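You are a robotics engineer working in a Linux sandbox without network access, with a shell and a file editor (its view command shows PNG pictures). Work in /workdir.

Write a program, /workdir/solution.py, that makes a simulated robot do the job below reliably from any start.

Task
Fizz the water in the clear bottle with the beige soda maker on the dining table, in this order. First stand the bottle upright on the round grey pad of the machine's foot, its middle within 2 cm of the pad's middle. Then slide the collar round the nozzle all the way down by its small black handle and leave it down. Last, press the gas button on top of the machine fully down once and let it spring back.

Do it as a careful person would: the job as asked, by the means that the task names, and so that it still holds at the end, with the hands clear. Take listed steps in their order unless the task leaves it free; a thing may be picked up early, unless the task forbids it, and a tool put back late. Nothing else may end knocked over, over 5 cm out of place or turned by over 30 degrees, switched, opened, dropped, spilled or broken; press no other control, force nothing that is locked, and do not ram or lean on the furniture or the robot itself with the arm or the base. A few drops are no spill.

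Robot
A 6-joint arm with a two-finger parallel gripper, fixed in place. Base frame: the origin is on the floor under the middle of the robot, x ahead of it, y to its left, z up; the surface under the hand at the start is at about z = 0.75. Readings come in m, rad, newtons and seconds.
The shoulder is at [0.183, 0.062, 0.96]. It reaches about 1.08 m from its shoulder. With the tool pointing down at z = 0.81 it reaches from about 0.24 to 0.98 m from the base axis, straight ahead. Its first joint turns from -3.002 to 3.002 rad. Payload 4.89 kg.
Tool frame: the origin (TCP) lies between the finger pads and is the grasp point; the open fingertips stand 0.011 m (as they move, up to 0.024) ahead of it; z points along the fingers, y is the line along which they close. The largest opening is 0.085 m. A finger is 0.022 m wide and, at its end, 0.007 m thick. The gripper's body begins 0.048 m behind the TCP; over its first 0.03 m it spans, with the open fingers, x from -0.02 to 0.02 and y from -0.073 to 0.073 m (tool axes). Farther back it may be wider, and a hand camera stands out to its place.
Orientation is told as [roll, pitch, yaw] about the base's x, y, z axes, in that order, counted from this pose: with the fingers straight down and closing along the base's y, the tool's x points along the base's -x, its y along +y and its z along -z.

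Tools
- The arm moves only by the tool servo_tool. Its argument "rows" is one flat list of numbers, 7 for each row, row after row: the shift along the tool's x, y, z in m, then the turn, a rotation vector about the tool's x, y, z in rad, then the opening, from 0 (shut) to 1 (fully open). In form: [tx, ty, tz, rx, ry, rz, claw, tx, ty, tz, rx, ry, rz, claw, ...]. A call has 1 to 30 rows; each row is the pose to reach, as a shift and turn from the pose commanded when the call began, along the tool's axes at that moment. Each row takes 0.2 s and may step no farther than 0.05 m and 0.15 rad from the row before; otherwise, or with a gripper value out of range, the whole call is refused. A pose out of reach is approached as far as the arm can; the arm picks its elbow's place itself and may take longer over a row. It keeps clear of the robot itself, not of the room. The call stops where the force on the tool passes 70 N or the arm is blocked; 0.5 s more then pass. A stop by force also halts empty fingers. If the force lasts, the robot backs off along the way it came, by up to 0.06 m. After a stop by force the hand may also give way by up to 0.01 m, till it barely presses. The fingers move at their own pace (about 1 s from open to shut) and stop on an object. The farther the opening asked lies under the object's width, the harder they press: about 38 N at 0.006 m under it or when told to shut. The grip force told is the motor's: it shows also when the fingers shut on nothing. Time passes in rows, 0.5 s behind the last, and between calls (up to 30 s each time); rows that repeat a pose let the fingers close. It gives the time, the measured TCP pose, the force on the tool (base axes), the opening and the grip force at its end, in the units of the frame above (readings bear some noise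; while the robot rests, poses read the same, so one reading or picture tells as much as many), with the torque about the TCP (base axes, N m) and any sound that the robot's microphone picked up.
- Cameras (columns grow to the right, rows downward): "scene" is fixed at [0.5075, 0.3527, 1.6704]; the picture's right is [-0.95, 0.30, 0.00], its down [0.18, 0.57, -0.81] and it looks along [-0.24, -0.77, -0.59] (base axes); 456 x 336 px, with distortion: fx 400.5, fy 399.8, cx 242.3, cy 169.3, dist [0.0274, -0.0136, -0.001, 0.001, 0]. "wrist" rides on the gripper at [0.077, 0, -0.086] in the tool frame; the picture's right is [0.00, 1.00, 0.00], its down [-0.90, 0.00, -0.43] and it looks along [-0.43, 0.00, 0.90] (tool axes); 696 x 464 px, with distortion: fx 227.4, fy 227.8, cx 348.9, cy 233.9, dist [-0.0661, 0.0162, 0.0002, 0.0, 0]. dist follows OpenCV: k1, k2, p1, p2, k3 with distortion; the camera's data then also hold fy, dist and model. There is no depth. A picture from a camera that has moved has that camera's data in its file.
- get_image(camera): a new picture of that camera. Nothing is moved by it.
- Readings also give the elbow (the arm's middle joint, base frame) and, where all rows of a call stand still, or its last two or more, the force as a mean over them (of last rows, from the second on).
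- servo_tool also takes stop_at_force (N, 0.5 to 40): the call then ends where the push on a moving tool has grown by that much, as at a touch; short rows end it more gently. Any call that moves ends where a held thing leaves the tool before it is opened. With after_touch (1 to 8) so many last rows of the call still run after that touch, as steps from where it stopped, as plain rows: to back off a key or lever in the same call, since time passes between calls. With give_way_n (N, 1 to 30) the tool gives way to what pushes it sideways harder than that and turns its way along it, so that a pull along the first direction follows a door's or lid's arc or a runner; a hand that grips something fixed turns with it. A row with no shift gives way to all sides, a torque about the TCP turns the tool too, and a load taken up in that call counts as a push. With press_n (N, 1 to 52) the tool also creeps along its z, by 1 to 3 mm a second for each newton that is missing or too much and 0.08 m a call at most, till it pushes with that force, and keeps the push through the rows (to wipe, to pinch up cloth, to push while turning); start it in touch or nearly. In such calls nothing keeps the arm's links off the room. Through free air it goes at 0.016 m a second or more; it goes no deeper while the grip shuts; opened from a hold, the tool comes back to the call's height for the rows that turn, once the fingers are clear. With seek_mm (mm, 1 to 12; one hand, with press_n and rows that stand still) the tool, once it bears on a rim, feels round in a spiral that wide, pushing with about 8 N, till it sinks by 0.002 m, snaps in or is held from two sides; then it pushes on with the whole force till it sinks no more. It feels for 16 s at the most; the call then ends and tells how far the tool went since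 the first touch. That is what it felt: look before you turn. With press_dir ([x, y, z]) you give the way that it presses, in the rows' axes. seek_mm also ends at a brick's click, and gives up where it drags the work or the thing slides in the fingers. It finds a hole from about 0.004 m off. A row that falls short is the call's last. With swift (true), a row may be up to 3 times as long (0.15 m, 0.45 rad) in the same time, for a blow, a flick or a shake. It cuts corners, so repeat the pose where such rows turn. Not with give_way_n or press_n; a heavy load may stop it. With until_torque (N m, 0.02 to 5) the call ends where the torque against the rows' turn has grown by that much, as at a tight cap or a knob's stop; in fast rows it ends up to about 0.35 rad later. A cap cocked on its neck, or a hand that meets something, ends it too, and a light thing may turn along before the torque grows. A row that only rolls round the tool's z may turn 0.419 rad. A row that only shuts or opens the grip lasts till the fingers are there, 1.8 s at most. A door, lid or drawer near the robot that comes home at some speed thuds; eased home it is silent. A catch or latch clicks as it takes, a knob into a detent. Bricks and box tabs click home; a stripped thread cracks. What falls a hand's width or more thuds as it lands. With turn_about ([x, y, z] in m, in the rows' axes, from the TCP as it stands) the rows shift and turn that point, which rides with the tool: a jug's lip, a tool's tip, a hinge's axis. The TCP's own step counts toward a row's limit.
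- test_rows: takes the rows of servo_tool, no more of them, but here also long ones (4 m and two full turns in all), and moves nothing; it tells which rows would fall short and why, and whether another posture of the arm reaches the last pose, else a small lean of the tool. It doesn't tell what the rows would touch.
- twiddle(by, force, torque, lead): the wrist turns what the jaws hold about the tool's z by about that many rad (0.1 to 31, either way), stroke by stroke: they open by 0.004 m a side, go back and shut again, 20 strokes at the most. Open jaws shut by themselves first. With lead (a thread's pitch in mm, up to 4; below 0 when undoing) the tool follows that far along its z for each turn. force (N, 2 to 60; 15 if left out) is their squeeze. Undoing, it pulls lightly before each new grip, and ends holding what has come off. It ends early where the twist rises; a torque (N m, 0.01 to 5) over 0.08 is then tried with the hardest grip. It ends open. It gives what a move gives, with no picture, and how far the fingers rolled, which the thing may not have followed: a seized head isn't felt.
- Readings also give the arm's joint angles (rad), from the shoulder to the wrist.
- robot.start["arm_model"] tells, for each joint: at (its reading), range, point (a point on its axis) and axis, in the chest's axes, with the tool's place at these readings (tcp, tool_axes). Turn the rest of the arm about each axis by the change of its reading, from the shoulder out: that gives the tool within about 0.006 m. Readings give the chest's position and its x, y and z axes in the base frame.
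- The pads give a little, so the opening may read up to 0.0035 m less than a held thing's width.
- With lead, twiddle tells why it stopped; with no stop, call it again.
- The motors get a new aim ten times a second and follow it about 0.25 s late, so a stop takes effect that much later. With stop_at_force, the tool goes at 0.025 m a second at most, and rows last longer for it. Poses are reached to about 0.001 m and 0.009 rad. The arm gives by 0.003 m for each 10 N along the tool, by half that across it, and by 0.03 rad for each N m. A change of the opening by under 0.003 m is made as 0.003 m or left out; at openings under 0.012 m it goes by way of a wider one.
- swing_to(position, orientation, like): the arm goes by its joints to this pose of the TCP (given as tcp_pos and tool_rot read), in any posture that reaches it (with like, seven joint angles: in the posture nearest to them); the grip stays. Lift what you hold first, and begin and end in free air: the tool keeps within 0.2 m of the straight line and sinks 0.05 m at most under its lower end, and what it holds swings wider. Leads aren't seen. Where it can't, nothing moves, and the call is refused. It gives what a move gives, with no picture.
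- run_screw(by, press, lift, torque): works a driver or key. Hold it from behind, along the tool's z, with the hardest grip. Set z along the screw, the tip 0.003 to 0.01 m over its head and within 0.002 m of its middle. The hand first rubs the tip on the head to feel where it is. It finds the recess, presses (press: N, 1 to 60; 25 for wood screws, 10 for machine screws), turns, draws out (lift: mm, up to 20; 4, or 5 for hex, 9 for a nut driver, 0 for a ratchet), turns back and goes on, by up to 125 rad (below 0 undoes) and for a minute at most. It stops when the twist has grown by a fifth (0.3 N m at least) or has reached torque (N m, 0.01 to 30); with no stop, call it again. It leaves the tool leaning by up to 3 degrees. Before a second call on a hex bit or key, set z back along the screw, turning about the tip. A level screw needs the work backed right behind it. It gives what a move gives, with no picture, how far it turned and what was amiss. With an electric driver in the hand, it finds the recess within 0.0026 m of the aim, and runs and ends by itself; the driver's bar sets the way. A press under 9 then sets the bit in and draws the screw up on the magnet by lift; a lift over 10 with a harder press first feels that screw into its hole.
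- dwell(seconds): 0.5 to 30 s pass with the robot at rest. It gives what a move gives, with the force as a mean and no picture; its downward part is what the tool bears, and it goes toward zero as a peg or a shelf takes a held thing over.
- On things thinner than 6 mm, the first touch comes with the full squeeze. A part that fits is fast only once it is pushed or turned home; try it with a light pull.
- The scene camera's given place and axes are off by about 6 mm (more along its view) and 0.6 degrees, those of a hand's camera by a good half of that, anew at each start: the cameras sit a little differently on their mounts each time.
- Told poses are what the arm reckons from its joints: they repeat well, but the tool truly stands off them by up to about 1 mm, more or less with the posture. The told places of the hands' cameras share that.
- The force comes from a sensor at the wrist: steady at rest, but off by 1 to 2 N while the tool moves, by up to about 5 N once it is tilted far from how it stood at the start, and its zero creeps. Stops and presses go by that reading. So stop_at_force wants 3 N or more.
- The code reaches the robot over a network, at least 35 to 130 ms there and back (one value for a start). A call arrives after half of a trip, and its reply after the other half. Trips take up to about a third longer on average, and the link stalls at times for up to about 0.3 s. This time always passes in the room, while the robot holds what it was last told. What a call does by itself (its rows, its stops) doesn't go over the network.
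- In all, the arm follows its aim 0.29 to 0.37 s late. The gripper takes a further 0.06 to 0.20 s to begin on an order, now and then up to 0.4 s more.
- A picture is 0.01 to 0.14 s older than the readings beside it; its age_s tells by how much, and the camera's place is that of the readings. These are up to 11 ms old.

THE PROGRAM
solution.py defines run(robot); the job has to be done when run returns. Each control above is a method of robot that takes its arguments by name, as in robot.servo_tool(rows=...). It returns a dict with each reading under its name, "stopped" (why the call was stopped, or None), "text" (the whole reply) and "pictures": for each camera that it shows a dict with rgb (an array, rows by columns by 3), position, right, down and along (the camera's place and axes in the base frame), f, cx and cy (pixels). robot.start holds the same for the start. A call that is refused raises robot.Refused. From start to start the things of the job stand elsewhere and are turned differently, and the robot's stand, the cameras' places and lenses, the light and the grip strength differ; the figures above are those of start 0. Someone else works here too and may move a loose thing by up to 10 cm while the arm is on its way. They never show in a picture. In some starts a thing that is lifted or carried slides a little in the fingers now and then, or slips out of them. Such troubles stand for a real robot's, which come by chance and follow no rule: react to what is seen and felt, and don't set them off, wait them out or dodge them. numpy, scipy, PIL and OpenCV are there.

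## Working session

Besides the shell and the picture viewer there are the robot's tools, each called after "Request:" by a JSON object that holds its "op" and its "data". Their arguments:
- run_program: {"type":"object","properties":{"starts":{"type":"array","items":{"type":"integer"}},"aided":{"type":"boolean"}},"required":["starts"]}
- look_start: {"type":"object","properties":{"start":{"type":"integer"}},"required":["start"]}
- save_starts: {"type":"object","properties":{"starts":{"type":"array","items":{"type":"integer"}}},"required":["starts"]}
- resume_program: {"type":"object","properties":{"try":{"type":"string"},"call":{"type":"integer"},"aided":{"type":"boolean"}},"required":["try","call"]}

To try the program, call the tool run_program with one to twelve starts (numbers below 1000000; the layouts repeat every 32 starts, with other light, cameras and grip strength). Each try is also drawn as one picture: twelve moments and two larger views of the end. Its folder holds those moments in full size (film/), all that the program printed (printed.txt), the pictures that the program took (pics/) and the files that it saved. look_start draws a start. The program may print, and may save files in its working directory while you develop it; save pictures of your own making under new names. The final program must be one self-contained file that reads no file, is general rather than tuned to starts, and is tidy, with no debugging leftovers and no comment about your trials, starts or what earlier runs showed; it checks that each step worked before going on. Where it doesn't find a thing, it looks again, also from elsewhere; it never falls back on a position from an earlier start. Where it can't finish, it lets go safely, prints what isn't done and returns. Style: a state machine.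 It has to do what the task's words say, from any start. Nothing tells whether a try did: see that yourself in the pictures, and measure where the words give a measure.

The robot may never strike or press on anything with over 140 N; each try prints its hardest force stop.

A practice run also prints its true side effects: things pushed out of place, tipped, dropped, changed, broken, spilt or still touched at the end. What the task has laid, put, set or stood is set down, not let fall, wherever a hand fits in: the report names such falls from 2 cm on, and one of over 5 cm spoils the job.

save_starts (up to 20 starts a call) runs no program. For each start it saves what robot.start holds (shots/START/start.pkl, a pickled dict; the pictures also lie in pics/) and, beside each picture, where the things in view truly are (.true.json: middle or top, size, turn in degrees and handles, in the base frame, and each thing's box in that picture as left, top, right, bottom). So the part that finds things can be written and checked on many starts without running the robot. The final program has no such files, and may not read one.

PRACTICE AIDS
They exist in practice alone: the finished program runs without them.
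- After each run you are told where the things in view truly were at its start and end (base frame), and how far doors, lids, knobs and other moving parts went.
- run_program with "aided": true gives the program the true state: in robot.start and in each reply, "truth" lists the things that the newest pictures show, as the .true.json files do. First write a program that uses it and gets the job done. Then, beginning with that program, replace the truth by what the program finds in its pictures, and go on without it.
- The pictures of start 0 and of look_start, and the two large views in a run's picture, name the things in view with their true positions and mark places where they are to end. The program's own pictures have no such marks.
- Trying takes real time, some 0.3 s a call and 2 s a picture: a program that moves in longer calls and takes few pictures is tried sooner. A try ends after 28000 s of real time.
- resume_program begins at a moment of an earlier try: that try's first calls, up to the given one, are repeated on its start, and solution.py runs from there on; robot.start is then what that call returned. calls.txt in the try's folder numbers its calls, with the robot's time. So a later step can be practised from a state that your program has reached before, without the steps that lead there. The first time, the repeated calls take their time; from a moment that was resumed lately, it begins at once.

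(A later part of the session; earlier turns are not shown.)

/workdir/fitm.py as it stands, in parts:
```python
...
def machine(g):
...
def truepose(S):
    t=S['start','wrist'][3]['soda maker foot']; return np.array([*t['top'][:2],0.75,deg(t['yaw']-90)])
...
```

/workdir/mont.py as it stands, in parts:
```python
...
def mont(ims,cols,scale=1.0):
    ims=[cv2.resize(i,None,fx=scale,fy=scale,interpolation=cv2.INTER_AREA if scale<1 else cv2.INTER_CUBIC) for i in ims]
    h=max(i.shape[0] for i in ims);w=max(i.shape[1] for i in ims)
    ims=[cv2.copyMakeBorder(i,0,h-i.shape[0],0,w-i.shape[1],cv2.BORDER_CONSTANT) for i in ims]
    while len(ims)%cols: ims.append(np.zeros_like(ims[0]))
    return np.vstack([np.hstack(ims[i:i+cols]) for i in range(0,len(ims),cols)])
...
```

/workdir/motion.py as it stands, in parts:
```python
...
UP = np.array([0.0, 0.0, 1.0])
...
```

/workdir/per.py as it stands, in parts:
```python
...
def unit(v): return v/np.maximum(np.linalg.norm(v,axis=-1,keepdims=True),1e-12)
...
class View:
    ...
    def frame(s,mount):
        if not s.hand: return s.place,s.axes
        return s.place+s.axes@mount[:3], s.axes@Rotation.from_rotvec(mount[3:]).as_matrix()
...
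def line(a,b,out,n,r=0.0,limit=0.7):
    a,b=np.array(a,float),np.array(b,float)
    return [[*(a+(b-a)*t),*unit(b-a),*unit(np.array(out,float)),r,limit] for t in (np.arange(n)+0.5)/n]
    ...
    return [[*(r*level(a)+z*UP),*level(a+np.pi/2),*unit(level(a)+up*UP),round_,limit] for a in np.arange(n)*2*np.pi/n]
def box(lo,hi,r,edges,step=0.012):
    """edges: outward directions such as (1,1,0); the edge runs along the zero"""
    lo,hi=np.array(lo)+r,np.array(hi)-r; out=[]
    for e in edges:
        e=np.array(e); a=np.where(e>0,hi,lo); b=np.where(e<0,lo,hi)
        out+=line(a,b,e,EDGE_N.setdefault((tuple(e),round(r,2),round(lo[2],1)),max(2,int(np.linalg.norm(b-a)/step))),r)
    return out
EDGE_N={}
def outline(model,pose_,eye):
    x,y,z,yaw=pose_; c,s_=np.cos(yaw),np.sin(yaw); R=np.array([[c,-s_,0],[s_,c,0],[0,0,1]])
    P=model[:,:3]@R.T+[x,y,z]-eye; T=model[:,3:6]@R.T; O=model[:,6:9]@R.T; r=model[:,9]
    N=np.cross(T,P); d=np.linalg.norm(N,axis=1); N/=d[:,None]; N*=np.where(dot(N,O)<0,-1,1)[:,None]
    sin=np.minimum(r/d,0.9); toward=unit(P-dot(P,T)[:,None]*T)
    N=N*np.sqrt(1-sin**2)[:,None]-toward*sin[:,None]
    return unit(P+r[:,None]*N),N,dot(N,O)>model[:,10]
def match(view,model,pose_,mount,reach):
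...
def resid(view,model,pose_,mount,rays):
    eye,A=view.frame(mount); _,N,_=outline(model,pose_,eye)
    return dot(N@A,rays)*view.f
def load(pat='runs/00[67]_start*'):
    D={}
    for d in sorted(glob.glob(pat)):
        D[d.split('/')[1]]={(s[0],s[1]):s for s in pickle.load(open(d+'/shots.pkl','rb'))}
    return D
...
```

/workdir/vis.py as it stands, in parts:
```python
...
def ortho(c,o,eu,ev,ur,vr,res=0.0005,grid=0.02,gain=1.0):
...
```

```bash
cd /workdir && cat fitm.py fitm2.py exp3.py && cat vis.py mont.py
```

```text
from per import *
from mont import mont
G=dict(fx0=-.152,fx1=.058,fy=.062,fz=.012,pr=.042,bx0=-.042,bx1=-.003,by=.02,bz=.391,hx0=-.148,hx1=.045,hy=.05,hz0=.325,hz1=.385,hr=.02,cx0=-.148,cx1=-.058,cy=.05,cr=.02,tx=.062,ty=.014,tz0=.285,tz1=.295,kr=.03,kz=.272)
def machine(g):
    g=type('G',(),g); parts={}
    parts['pad']=ring(g.pr,0.014,28)
    parts['footb']=line([g.fx1,-.05,0],[g.fx1,.05,0],(1,0,-1),10)+sum([line([-.14,s*g.fy,0],[.05,s*g.fy,0],(0,s,-1),14) for s in(-1,1)],[])
    parts['foott']=sum([line([-.04,s*g.fy,g.fz],[.05,s*g.fy,g.fz],(0,s,1),8) for s in(-1,1)],[])+line([g.fx1,-.05,g.fz],[g.fx1,.05,g.fz],(1,0,1),10)
    parts['button']=box([g.bx0,-g.by,.385],[g.bx1,g.by,g.bz],0,[(1,0,1),(-1,0,1),(0,1,1),(0,-1,1),(1,0,-1),(0,1,-1),(0,-1,-1)],0.008)
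    parts['head']=box([g.hx0,-g.hy,g.hz0],[g.hx1,g.hy,g.hz1],g.hr,[(-1,0,1),(0,1,1),(0,-1,1),(1,1,0),(1,-1,0),(1,0,-1),(1,0,1)])
    parts['col']=box([g.cx0,-g.cy,0.02],[g.cx1,g.cy,.29],g.cr,[(1,1,0),(1,-1,0),(-1,1,0),(-1,-1,0)],0.016)
    parts['tab']=line([g.tx,-.01,g.tz0],[g.tx,.01,g.tz0],(1,0,-1),4)+sum([line([.038,s*g.ty,z],[.057,s*g.ty,z],(0,s,o),3) for s in(-1,1) for z,o in((g.tz0,-1),(g.tz1,1))],[])
    return np.array(sum(parts.values(),[])),np.array(sum([[k]*len(v) for k,v in parts.items()],[]))
def truepose(S):
    t=S['start','wrist'][3]['soda maker foot']; return np.array([*t['top'][:2],0.75,deg(t['yaw']-90)])
if __name__=='__main__':
    D=load(); S=D['007_start4']; M,_=machine(G)
    ims=[draw(View(S[t,'wrist'][2]),M,truepose(S),np.zeros(6),3) for t in ['survey0','survey1','survey2','abovebutton']]
    cv2.imwrite('v/a.png',np.hstack([cv2.copyMakeBorder(i,0,max(j.shape[0] for j in ims)-i.shape[0],0,4,0) for i in ims]))
from fitm import *
np.set_printoptions(precision=2,suppress=True,linewidth=200)
D=load(); G['tx']=0.06; G['hz0']=0.33
V={k:[View(S[t,'wrist'][2]) for t in ['start','survey0','survey1','survey2']] for k,S in D.items()}
P={k:truepose(S) for k,S in D.items()}; mounts={k:np.zeros(6) for k in D}
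SIG=np.array([.0035]*3+[.006]*3)
keys=[k for k in G if k not in('kr','kz','fx0','bz')]
def fitmount(k,M,reach):
    ms=[match(v,M,P[k],mounts[k],reach) for v in V[k]]
    f=lambda m:np.concatenate([resid(v,M[o],P[k],m*SIG,r[o]) for v,(o,r,_,_) in zip(V[k],ms)]+[m*0.5])
    mounts[k]=least_squares(f,mounts[k]/SIG,loss='cauchy',f_scale=reach/5).x*SIG
    return ms
M,names=machine(G)
for reach in [10,7,5,4,3,3,2.5,2.5,2.5]:
    M,names=machine(G)
    MS={k:fitmount(k,M,reach) for k in D}
    if reach>7: continue
    ks=list(D)
    def f(x):
        g=dict(G); g.update(zip(keys,x[:len(keys)]/1000)); M2,_=machine(g); out=[]
        for i,k in enumerate(ks):
            m=x[len(keys)+6*i:len(keys)+6*i+6]
            out+=[resid(v,M2[o],P[k],m*SIG,r[o]) for v,(o,r,_,_) in zip(V[k],MS[k])]+[m*0.5]
        return np.concatenate(out+[(x[:len(keys)]-x0[:len(keys)])*0.3])
    x0=np.r_[[G[k]*1000 for k in keys],np.concatenate([mounts[k]/SIG for k in ks])]
    x=least_squares(f,x0,loss='cauchy',f_scale=reach/6,max_nfev=6,diff_step=1e-4).x
    G.update(zip(keys,x[:len(keys)]/1000))
    for i,k in enumerate(ks): mounts[k]=x[len(keys)+6*i:len(keys)+6*i+6]*SIG
print({k:round(float(v),4) for k,v in G.items()})
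for k in D: print(k,mounts[k][:3]*1000,np.degrees(mounts[k][3:]))
print('mean',np.mean(list(mounts.values()),0)*1000)
M,names=machine(G)
for vi in range(4):
  R={}
  for k in D:
    o,r,off,g=match(V[k][vi],M,P[k],mounts[k],2.5)
    for n,a in zip(names[o],off[o]): R.setdefault(str(n),[]).append(a)
  print(vi,{n:'%.2f/%.2f'%(np.median(a),np.median(np.abs(a))) for n,a in R.items()})
pickle.dump((G,mounts),open('model.pkl','wb'))
k='007_start6'; ims=[draw(v,M,P[k],mounts[k],3) for v in V[k][1:]]
cv2.imwrite('v/a.png',np.hstack([cv2.copyMakeBorder(i,0,max(j.shape[0] for j in ims)-i.shape[0],0,4,0) for i in ims]))
def run(robot):
    T=truth(robot.start); h=Hand(robot); K=Kinematics(robot.start); Z=UP
    pad=np.array(T['soda maker foot']['top']); pad[2]=0.75; yaw=deg(T['soda maker foot']['yaw']+90); F=-level(yaw)
    shots=[('start',c,robot.start['pictures'][c],dict(T),robot.start['tcp_pos']) for c in ('scene','wrist')]; out=[]
    def log(tag):
        l=h.reading; out.append(' '.join(map(str,(tag,l['clock'],'p',l['tcp_pos'],'e',np.round((h.place-h.pose[:3])*1e3,1),'F',l['ft_force'],'w',l['grip_width'],l['gripper_force'],'q',l['joint angles'],l['stopped'],[x for x in l['text'].split('\n') if 'heard' in x or 'short' in x]))))
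    def snap(tag,cams=('wrist',)):
        for c in cams:
            r=robot.get_image(camera=c); T.update(truth(r))
            shots.append((tag,c,r['pictures'][c],dict(T),h.reading['tcp_pos']))
        log(tag); out.append('    bottle %s %s collar %s'%(T['soda bottle']['centre'],T['soda bottle'].get('tilt'),T['bottle collar']['now']))
    def B():
        b=np.array(T['soda bottle']['centre']); b[2]=0.75; return b
    def route(b,az):
        f=level(az)
        return [pose(b-0.10*f+0.44*Z,az,deg(60)),pose(b-0.14*f+0.27*Z,az,deg(35)),pose(b-0.08*f+0.147*Z,az,deg(18)),pose(b-0.003*f+0.132*Z,az,deg(18))]
    try:
        for k,da in enumerate([45,0,-45]):
            az=yaw+deg(da); h.go(pose(pad-0.13*level(az)+0.45*Z,az,deg(55))); snap('survey%d'%k)
        b=B()
        sc={da:K.follow(h.reading['joint angles'],h.pose,route(b,yaw+deg(da))) for da in range(-50,31,10)}
        az=yaw+deg(max(sc,key=lambda d:min(sc[d],0.3)-0.002*abs(d))); print('az',np.degrees(az),{k:round(float(v),2) for k,v in sc.items()})
        for k,tag in enumerate(['high','mid','pre']):
            h.go(route(B(),az)[k]); snap(tag,('wrist','scene') if k==0 else ('wrist',))
        g=route(B(),az)
        if np.linalg.norm(g[2][:2]-h.pose[:2])>0.01: print('MOVED LATE'); h.go(g[2])
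        h.go(g[3],speed=0.06); log('in')
        h.shift([0,0,0],claw=0.0,settle=2); log('shut')
        h.shift(0.027*Z,speed=0.04,settle=2); snap('lift')
        def croute(az2):
            f2=level(az2); g=pose(pad-0.003*f2+0.159*Z,az2,deg(18))
            return [g+[*(0.125*F),0,0],g,g+[*(-0.085*f2+0.007*Z),0,0]]
        sc={da:K.follow(h.reading['joint angles'],h.pose,croute(yaw+deg(da))) for da in range(-30,31,10)}
        az2=yaw+deg(max(sc,key=lambda d:min(sc[d],0.3)-0.002*abs(d))); print('az2',np.degrees(az2),{k:round(float(v),2) for k,v in sc.items()})
        c=croute(az2)
        h.go(c[0],speed=0.1,settle=2); snap('front')
        h.go(c[1],speed=0.06,settle=2); snap('over')
        h.shift(-0.025*Z,speed=0.015,stop_at_force=5); log('down')
        h.shift([0,0,0],claw=1.0,settle=1); log('open')
        h.go(c[2],speed=0.08); snap('back')
        h.go(pose(pad+0.14*F+0.29*Z,yaw,deg(35)),claw=0.0); snap('collarlook')
        d=deg(22); A=axes_of(pose(pad,yaw,d)); off=0.024*A[:,2]+0.011*A[:,0]
        g=pose(pad+0.05*F+0.302*Z-off,yaw,d)
        h.go(g+[*(0.04*F),0,0]); h.go(g,speed=0.05); log('abovehandle'); f0=h.reading['ft_force'][2]
        h.shift(-0.057*Z,speed=0.04,settle=2); log('stroke')
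        for k in range(12):
            z=h.place[2]; h.shift(-0.003*Z,speed=0.02,settle=2); log('push%d'%k)
            if h.reading['ft_force'][2]>45 or z-h.place[2]<0.0005: break
        print('collar',out[-k-2][:100],'\n',out[-1][:100])
        h.go(pose(h.place+0.01*Z,yaw,d),speed=0.04); h.shift(0.05*F)
        h.go(pose(pad+0.14*F+0.29*Z,yaw,deg(35))); snap('collardone')
        h.go(pose(pad+0.13*F+0.46*Z,yaw,deg(55)))
        btn=pad-0.0225*F+0.391*Z
        h.go(pose(btn+0.07*Z,yaw,deg(90))); snap('abovebutton')
        h.go(pose(btn+0.03*Z,yaw,deg(90)),speed=0.05); log('nearbutton')
        h.go(pose(btn+0.017*Z,yaw,deg(90)),speed=0.02,settle=2); log('press'); print(out[-1][:100],out[-1][-20:])
        h.shift(-0.003*Z,speed=0.02,settle=2); log('press2'); print(out[-1][:100],out[-1][-20:])
        h.shift(0.07*Z,speed=0.05); log('end')
    finally:
        pickle.dump(shots,open('shots.pkl','wb')); open('log.txt','w').write('\n'.join(out)+'\n')
import numpy as np,cv2,pickle,json
from mont import mont
def proj(c,P):
    P=np.asarray(P,float); d=P-np.array(c['position'])
    z=d@np.array(c['along']); x=d@np.array(c['right'])/z; y=d@np.array(c['down'])/z
    k1,k2,p1,p2,k3=c['dist']; r2=x*x+y*y; g=1+k1*r2+k2*r2*r2+k3*r2**3
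    u=x*g+2*p1*x*y+p2*(r2+2*x*x); v=y*g+p1*(r2+2*y*y)+2*p2*x*y
    return np.stack([c['f']*u+c['cx'],c['fy']*v+c['cy']],-1)
def ortho(c,o,eu,ev,ur,vr,res=0.0005,grid=0.02,gain=1.0):
    u=np.arange(ur[0],ur[1],res); v=np.arange(vr[1],vr[0],-res)
    P=np.array(o)+u[None,:,None]*np.array(eu)+v[:,None,None]*np.array(ev)
    q=proj(c,P).astype(np.float32)
    im=cv2.remap(np.ascontiguousarray(c['rgb'][:,:,::-1]),q[...,0],q[...,1],cv2.INTER_CUBIC)
    im=np.clip(im*gain,0,255).astype(np.uint8)
    if grid:
        ov=im.copy()
        for g in np.arange(np.ceil(ur[0]/grid)*grid,ur[1],grid):
            x=int(round((g-ur[0])/res)); cv2.line(ov,(x,0),(x,im.shape[0]),(255,255,0),1); cv2.putText(im,'%d'%round(g*1000),(x+1,10),0,0.35,(0,255,255),1);cv2.putText(ov,'%d'%round(g*1000),(x+1,10),0,0.35,(0,255,255),1)
        for g in np.arange(np.ceil(vr[0]/grid)*grid,vr[1],grid):
            y=int(round((vr[1]-g)/res)); cv2.line(ov,(0,y),(im.shape[1],y),(255,255,0),1); cv2.putText(im,'%d'%round(g*1000),(1,y-1),0,0.35,(0,255,255),1);cv2.putText(ov,'%d'%round(g*1000),(1,y-1),0,0.35,(0,255,255),1)
        im=cv2.addWeighted(im,0.75,ov,0.25,0)
    return im
import cv2,numpy as np,sys
def mont(ims,cols,scale=1.0):
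    ims=[cv2.resize(i,None,fx=scale,fy=scale,interpolation=cv2.INTER_AREA if scale<1 else cv2.INTER_CUBIC) for i in ims]
    h=max(i.shape[0] for i in ims);w=max(i.shape[1] for i in ims)
    ims=[cv2.copyMakeBorder(i,0,h-i.shape[0],0,w-i.shape[1],cv2.BORDER_CONSTANT) for i in ims]
    while len(ims)%cols: ims.append(np.zeros_like(ims[0]))
    return np.vstack([np.hstack(ims[i:i+cols]) for i in range(0,len(ims),cols)])
if __name__=='__main__':
    out,cols,scale=sys.argv[1],int(sys.argv[2]),float(sys.argv[3])
    cv2.imwrite(out,mont([cv2.imread(f) for f in sys.argv[4:]],cols,scale))
```

```bash
cd /workdir && python - <<'E'
import pickle,cv2,numpy as np
from per import load
from mont import mont
D=load(); S=D['007_start4']
ims=[S[t,'wrist'][2]['rgb'][::-1,::-1,::-1] for t in ['start','survey0','survey1','survey2','high','mid']]
cv2.imwrite('v/a.png',mont([np.ascontiguousarray(i) for i in ims],2,1.0))
E
```

```text
(no output)
```

View /workdir/v/a.png

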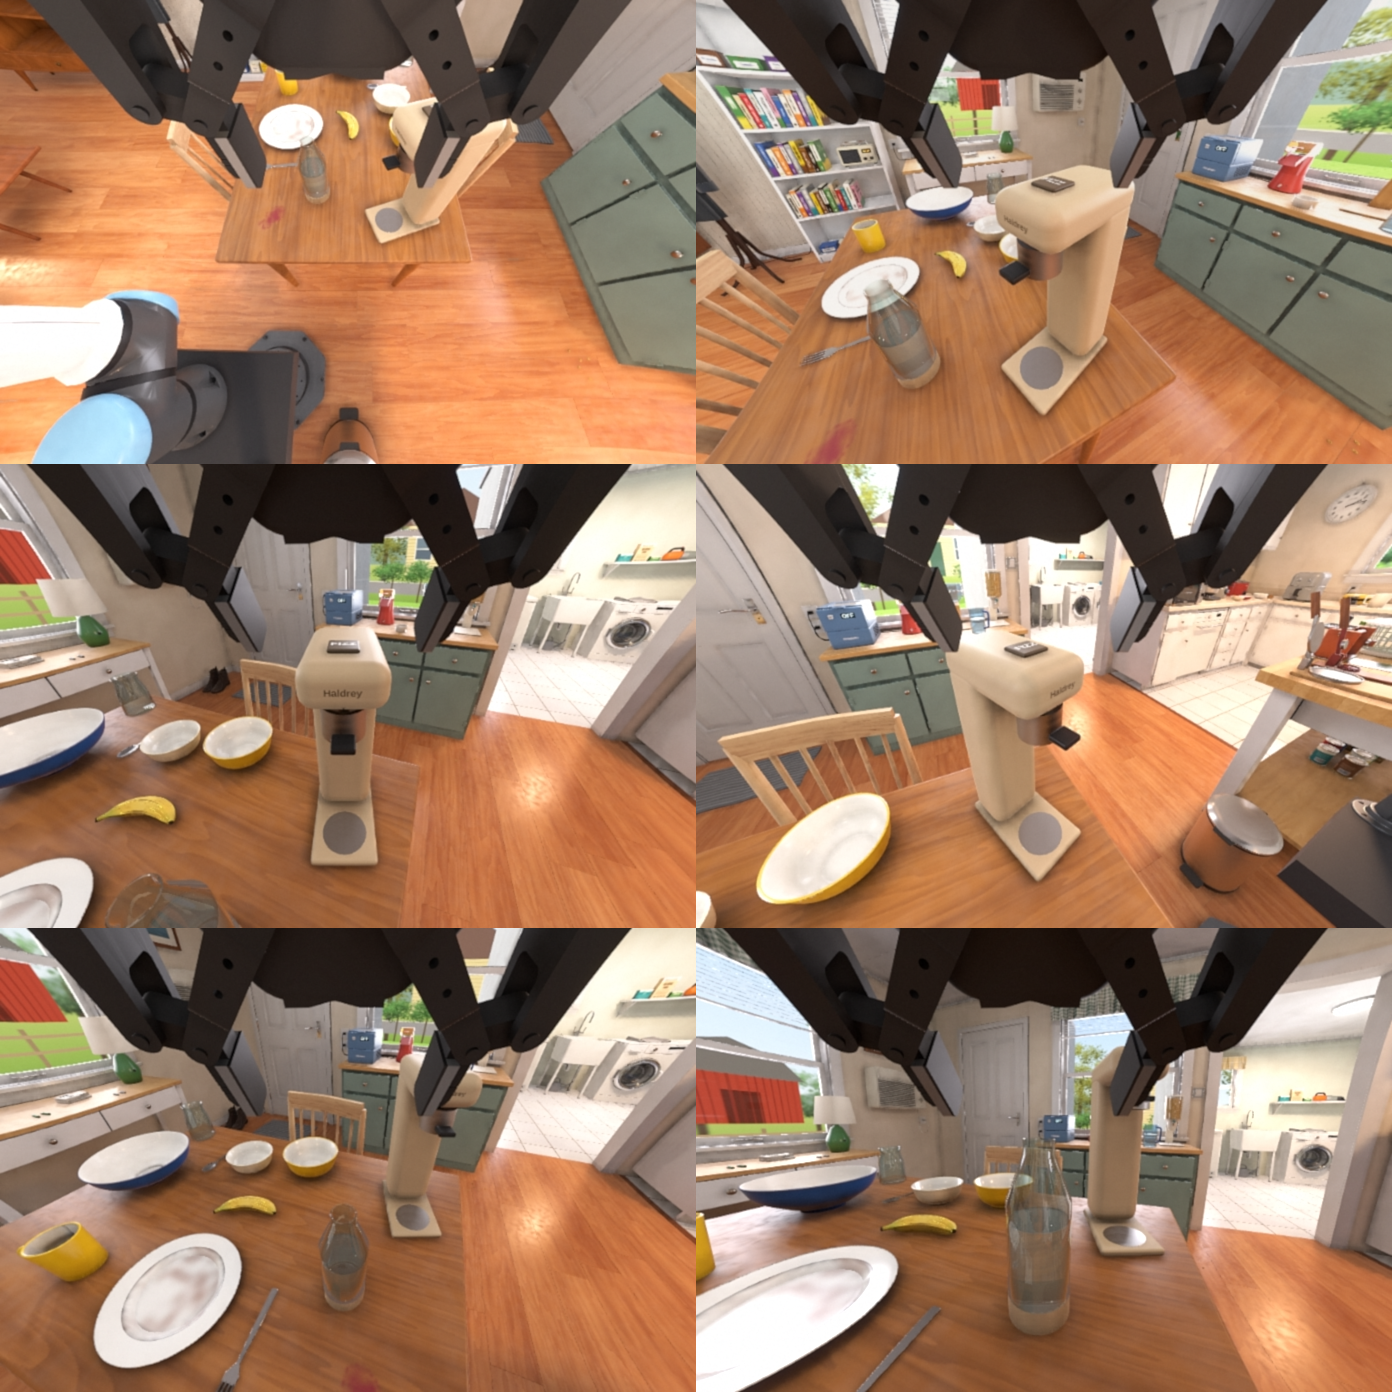

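```bash
cd /workdir && python - <<'E'
s=open('per.py').read()
a=s.index('def box('); b=s.index('def outline')
s=s[:a]+'''def box(lo,hi,r,edges,n):
    lo,hi=np.array(lo)+r,np.array(hi)-r; out=[]
    for e in edges:
        e=np.array(e); a=np.where(e>0,hi,lo); b=np.where(e<0,lo,hi)
        out+=line(a,b,e,n[list(e).index(0)],r)
    return out
'''+s[b:]
open('per.py','w').write(s)
s=open('fitm.py').read()
s=s.replace("(0,-1,-1)],0.008)","(0,-1,-1)],(5,5,0))").replace("(1,0,-1),(1,0,1)])","(1,0,-1),(1,0,1)],(12,5,2))").replace("(-1,-1,0)],0.016)","(-1,-1,0)],(0,0,14))")
open('fitm.py','w').write(s)
E
time python fitm2.py
```

```text
{'fx0': -0.152, 'fx1': 0.0555, 'fy': 0.0613, 'fz': 0.0111, 'pr': 0.0433, 'bx0': -0.0384, 'bx1': -0.0043, 'by': 0.0191, 'bz': 0.391, 'hx0': -0.1535, 'hx1': 0.0375, 'hy': 0.0553, 'hz0': 0.324, 'hz1': 0.3854, 'hr': 0.0227, 'cx0': -0.1523, 'cx1': -0.058, 'cy': 0.0555, 'cr': 0.024, 'tx': 0.0584, 'ty': 0.0139, 'tz0': 0.2861, 'tz1': 0.2927, 'kr': 0.03, 'kz': 0.272}
006_start0 [ 0.26 -3.19  3.89] [ 0.26  0.16 -0.23]
006_start1 [-1.19  1.34 -3.22] [0.06 0.11 0.13]
006_start2 [-2.03  1.12  2.3 ] [0.09 0.5  0.15]
007_start12 [2.34 0.01 5.83] [0.24 0.22 0.15]
007_start13 [ 1.52 -6.63 -0.5 ] [-0.38 -0.04 -0.43]
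007_start3 [ 0.02 -1.22 -2.96] [ 0.14 -0.    0.03]
007_start4 [-4.25 -2.77 -5.32] [ 0.36 -0.08 -0.01]
007_start5 [-2.24  0.37  5.61] [ 0.39 -0.07 -0.01]
007_start6 [-2.18 -3.09 -0.3 ] [-0.4   0.14  0.1 ]
007_start7 [-1.36  1.42 -1.09] [ 0.1  -0.11 -0.16]
007_start9 [-3.23 -4.86 -5.29] [-0.28  0.44 -0.32]
mean [-1.12 -1.59 -0.1   0.91  1.99 -0.97]
0 {'pad': '-0.09/0.16', 'footb': '-0.11/0.28', 'foott': '0.16/0.18', 'button': '0.18/0.78', 'head': '0.01/0.26', 'col': '0.06/0.23', 'tab': '-0.16/0.20'}
1 {'pad': '0.05/0.23', 'footb': '-0.24/0.30', 'foott': '0.00/0.14', 'button': '-0.12/0.30', 'head': '0.01/0.22', 'col': '-0.02/0.18', 'tab': '-0.22/0.37'}
2 {'pad': '0.01/0.21', 'footb': '-0.09/0.27', 'foott': '0.34/0.34', 'button': '-0.02/0.21', 'head': '0.02/0.14', 'col': '0.01/0.19', 'tab': '0.07/0.21'}
3 {'pad': '0.06/0.31', 'footb': '0.03/0.27', 'foott': '-0.27/0.29', 'button': '-0.05/0.33', 'head': '-0.07/0.47', 'col': '-0.01/0.27', 'tab': '0.24/0.26'}
real	0m34.427s
user	0m40.791s
sys	0m0.304s
```

View /workdir/v/a.png

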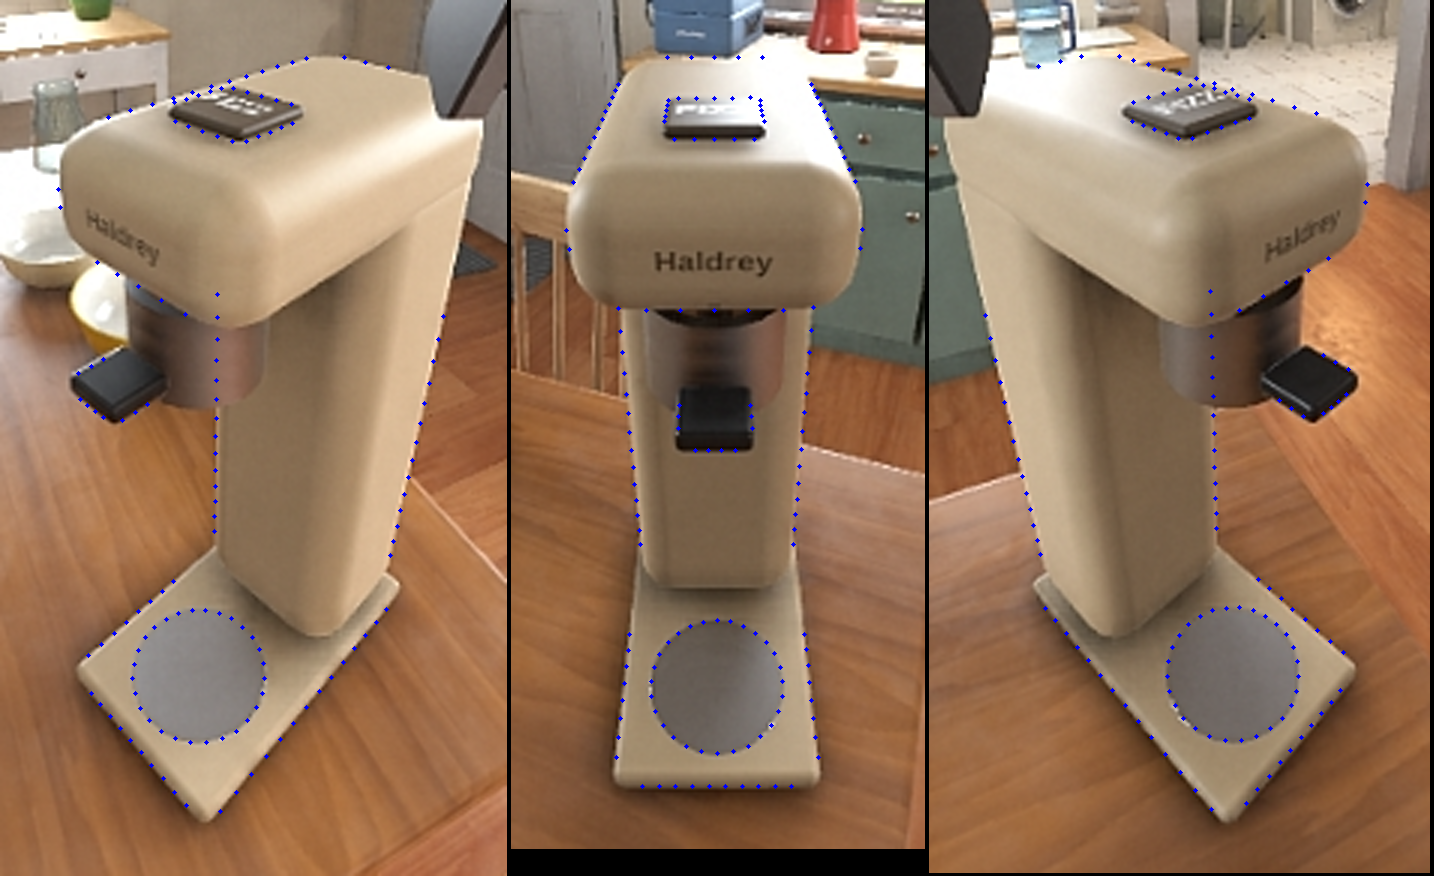

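```bash
cd /workdir && cat shots/3/pics/*wrist.true.json | head -c 3500; echo; ls shots/3/pics
```

```text
{"time_s": 0.0, "things": [{"name": "soda bottle", "centre": [0.541, -0.275, 0.866], "size": [0.08, 0.077, 0.232], "yaw": 170.0, "tilt": 0, "foot_top_z": [0.75, 0.982], "box": [336, 226, 364, 280]}, {"name": "soda maker foot", "top": [0.482, -0.421, 0.764], "size": [0.024, 0.024], "yaw": -160.0}, {"name": "bottle collar", "centre": [0.48, -0.414, 1.047], "handles": [[0.466, -0.376, 1.04]], "moves": "slides", "axis": [0.0, 0.0, -1.0], "now": 0.0, "shut_open": [0.0, 0.05], "box": [275, 254, 311, 280]}, {"name": "gas button", "centre": [0.49, -0.442, 1.138], "handles": [[0.49, -0.442, 1.141]], "moves": "slides", "axis": [0.0, 0.0, -1.0], "now": -0.0, "shut_open": [0.0, 0.003], "box": [271, 300, 276, 308]}]}
000_scene.json
000_scene.png
000_scene.true.json
000_wrist.json
000_wrist.png
000_wrist.true.json
```

```bash
cd /workdir && python - <<'E'
import pickle,cv2,numpy as np
from per import load
from mont import mont
D=load()
ims=[]
for k in ['007_start4','007_start3','007_start6']:
  S=D[k]
  for t in ['pre','lift','over','back']:
    ims.append(np.ascontiguousarray(S[t,'wrist'][2]['rgb'][::-1,::-1,::-1][:,170:526]))
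cv2.imwrite('v/a.png',mont(ims,4,1.0))
E
```

```text
(no output)
```

View /workdir/v/a.png

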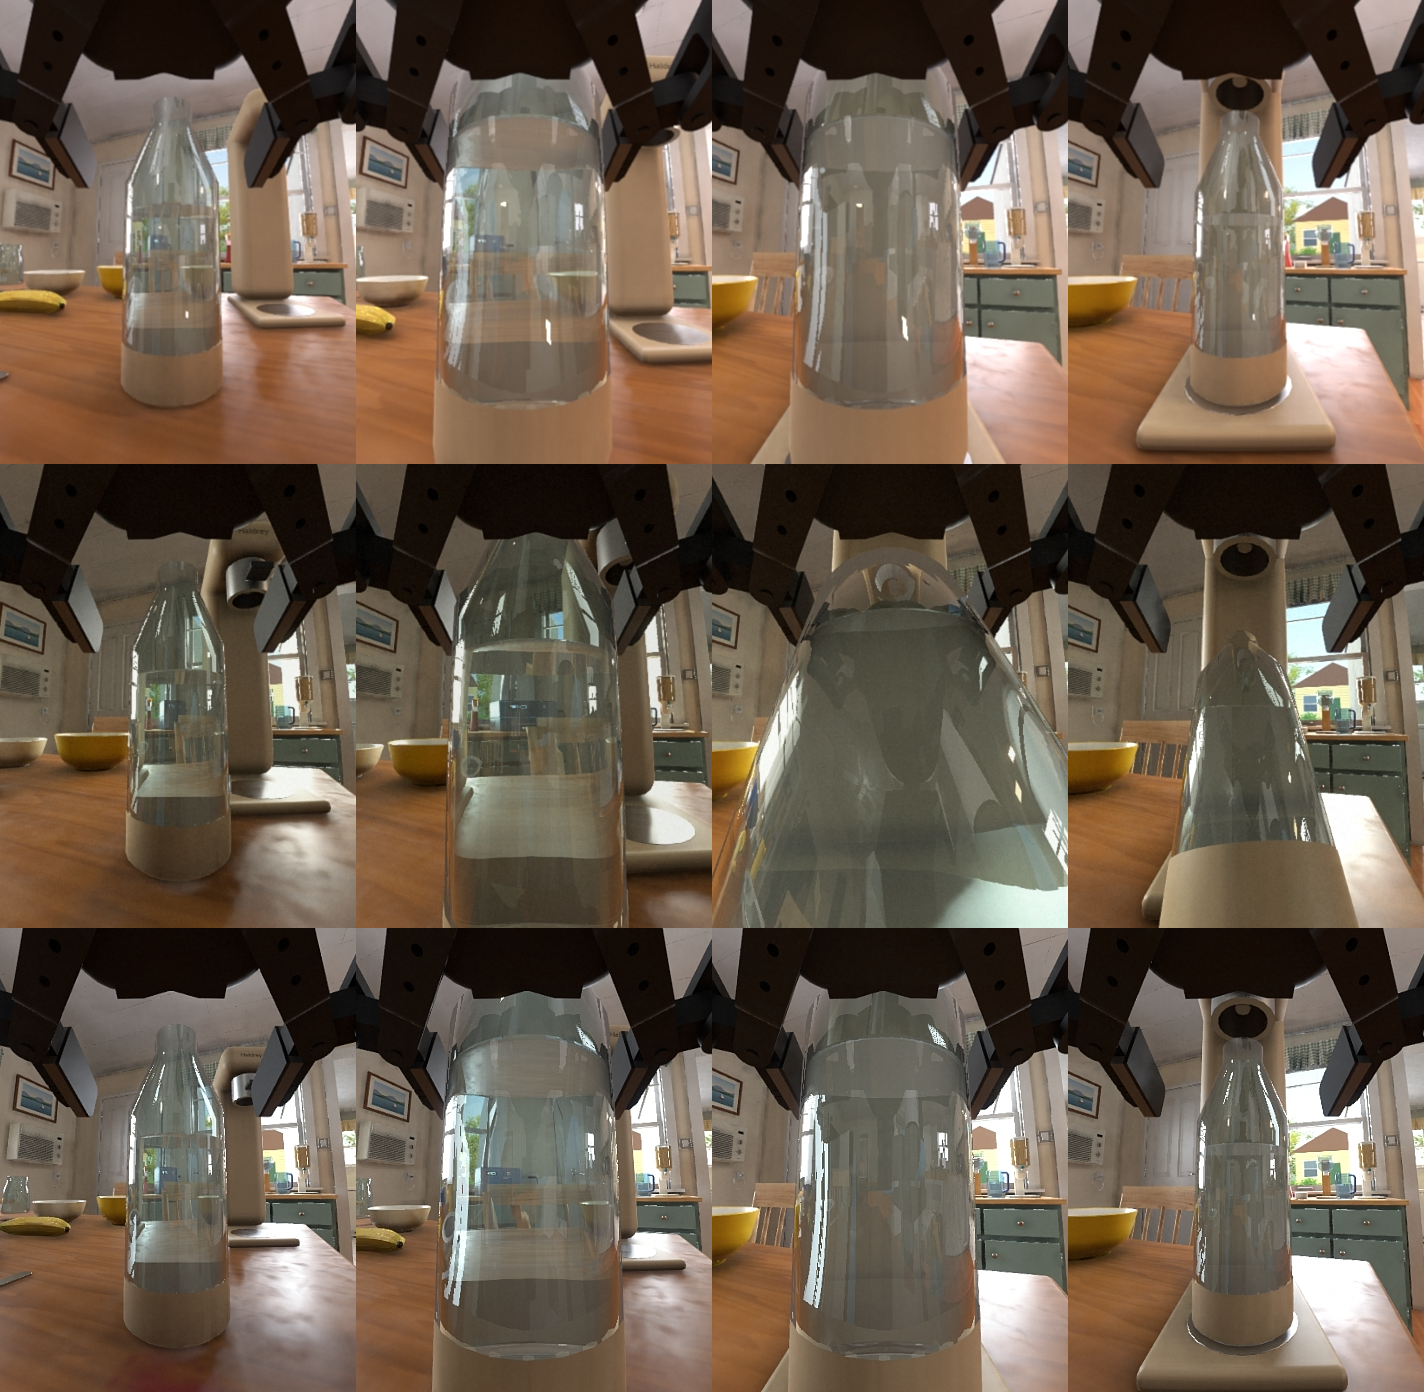

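```bash
cd /workdir && cat > fitj.py <<'E'
from fitm import *
np.set_printoptions(precision=2,suppress=True,linewidth=200)
D=load(); G,mounts=pickle.load(open('model.pkl','rb')); M,names=machine(G)
SIG=np.array([.0035]*3+[.005]*3); rng=np.random.default_rng(0)
for tags in (['start','survey0','survey1','survey2'],['survey0','survey1','survey2'],['start','survey0','survey1','survey2','abovebutton']):
  print(tags); E=[]
  for k,S in D.items():
    if 'abovebutton' in tags and k in('007_start3','007_start9','007_start12'): continue
    V=[View(S[t,'wrist'][2]) for t in tags]; P0=truepose(S)
    x=np.r_[P0+[*rng.normal(0,.004,2),0,rng.normal(0,.03)],np.zeros(6)]
    for reach in [10,7,5,4,3,2.5,2.5]:
        ms=[match(v,M,x[:4],x[4:],reach) for v in V]
        f=lambda x:np.concatenate([resid(v,M[o],x[:4],x[4:],r[o]) for v,(o,r,_,_) in zip(V,ms)]+[x[4:]/SIG*0.5,[(x[2]-.75)/.002*.5]])
        x=least_squares(f,x,loss='cauchy',f_scale=reach/5,x_scale=.001).x
    print(k,(x[:3]-P0[:3])*1e3,np.degrees(x[3]-P0[3]).round(2),(x[4:7]-mounts[k][:3])*1e3,np.degrees(x[7:]-mounts[k][3:]))
E
time python fitj.py
```

```text
['start', 'survey0', 'survey1', 'survey2']
006_start0 [ 0.84 -0.5   2.31] 0.03 [ 1.18  2.49 -0.93] [ 0.03 -0.12  0.09]
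006_start1 [1.32 0.28 0.12] 0.25 [ 1.    0.23 -0.29] [-0.03  0.08 -0.08]
006_start2 [-0.74  0.26  2.  ] -0.05 [-0.08  1.5  -1.25] [-0.   -0.09  0.08]
007_start12 [0.52 0.18 0.21] 0.1 [ 0.34  0.07 -0.28] [-0.02  0.04 -0.03]
007_start13 [ 0.48  0.08 -0.76] 0.14 [ 0.23 -0.67  0.31] [-0.01  0.06 -0.06]
007_start3 [ 1.35  1.46 -0.1 ] 0.05 [ 1.42 -1.36 -0.7 ] [-0.18  0.06  0.  ]
007_start4 [ 0.76  1.92 -0.18] 0.14 [ 0.37 -1.53 -1.11] [-0.14  0.17 -0.07]
007_start5 [ 0.72  0.79 -0.23] 0.18 [ 0.45 -0.78 -0.52] [-0.08  0.09 -0.03]
007_start6 [0.92 0.48 0.15] 0.05 [ 0.76 -0.12 -0.31] [-0.04  0.04 -0.06]
007_start7 [0.48 0.39 0.44] 0.06 [ 0.43  0.11 -0.5 ] [-0.03  0.02 -0.01]
007_start9 [-0.23 -1.34  4.05] 0.07 [ 0.26  5.49 -0.14] [ 0.27 -0.14  0.06]
['survey0', 'survey1', 'survey2']
006_start0 [ 0.89 -0.53  0.87] -0.05 [1.51 1.44 0.01] [ 0.07 -0.18  0.11]
006_start1 [ 1.38  0.25 -0.55] 0.13 [ 1.64 -0.21  0.2 ] [-0.   -0.04 -0.  ]
006_start2 [-0.67  0.28 -0.  ] -0.47 [ 1.57 -0.15 -0.08] [ 0.02 -0.43  0.29]
007_start12 [0.54 0.17 0.26] -0.04 [ 0.93  0.17 -0.22] [-0.02 -0.08  0.04]
007_start13 [0.48 0.08 0.22] 0.1 [ 0.41  0.33 -0.05] [ 0.01  0.02 -0.04]
007_start3 [1.36 1.45 0.17] 0.06 [ 1.45 -1.14 -0.82] [-0.18  0.06  0.  ]
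007_start4 [0.72 1.93 0.31] -0.03 [ 1.09 -1.12 -1.38] [-0.14  0.01  0.03]
007_start5 [0.74 0.72 0.22] 0.16 [ 0.83 -0.25 -0.53] [-0.06  0.03 -0.01]
007_start6 [0.95 0.47 0.39] -0.15 [ 1.49  0.1  -0.4 ] [-0.03 -0.1   0.02]
007_start7 [ 0.51  0.38 -0.47] 0.04 [ 0.64 -0.56  0.08] [-0.01 -0.01  0.  ]
007_start9 [-0.19 -1.35  0.22] -0.36 [2.18 2.22 1.81] [ 0.28 -0.52  0.26]
['start', 'survey0', 'survey1', 'survey2', 'abovebutton']
006_start0 [ 0.78 -0.45  1.63] 0.06 [ 0.82  1.71 -0.81] [ 0.   -0.06  0.05]
006_start1 [1.38 0.27 1.36] 0.12 [ 1.61  1.36 -0.84] [-0.02 -0.03 -0.02]
006_start2 [-0.77  0.24  1.65] -0.05 [-0.1   1.22 -1.05] [ 0.   -0.09  0.07]
007_start13 [0.56 0.06 1.43] -0.02 [ 1.13  1.02 -0.81] [-0.05 -0.1   0.03]
007_start4 [0.99 2.06 3.07] 0.05 [ 1.2   1.65 -2.44] [-0.08  0.07 -0.01]
007_start5 [0.82 0.76 1.32] 0.11 [ 1.03  0.82 -1.02] [-0.04 -0.   -0.  ]
007_start6 [1.02 0.52 2.15] -0.05 [ 1.32  1.45 -1.47] [-0.06 -0.05  0.02]
007_start7 [0.55 0.4  1.54] 0.02 [ 0.88  1.29 -0.83] [ 0.   -0.04  0.01]
real	0m8.305s
user	0m8.176s
sys	0m0.364s
```

```bash
cd /workdir && cat > t5.py <<'E'
from fitm import *
from vis import ortho
D=load(); G,mounts=pickle.load(open('model.pkl','rb')); ims=[]
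for k in ['007_start4','007_start6','006_start1']:
  S=D[k]
  for t in ['mid','pre']:
    if (t,'wrist') not in S: continue
    s=S[t,'wrist']; v=View(s[2]); eye,A=v.frame(mounts[k]); c=dict(s[2]); c.update(position=eye,right=A[:,0],down=A[:,1],along=A[:,2])
    b=np.array(s[3]['soda bottle']['centre']); b[2]=.75; d=b-eye; d[2]=0; d=unit(d)
    ims.append(ortho(c,b,np.cross(d,UP),UP,(-.055,.055),(-.04,.25),0.00045,0.02,1.3))
cv2.imwrite('v/a.png',mont(ims,6))
E
python t5.py
```

```text
(no output)
```

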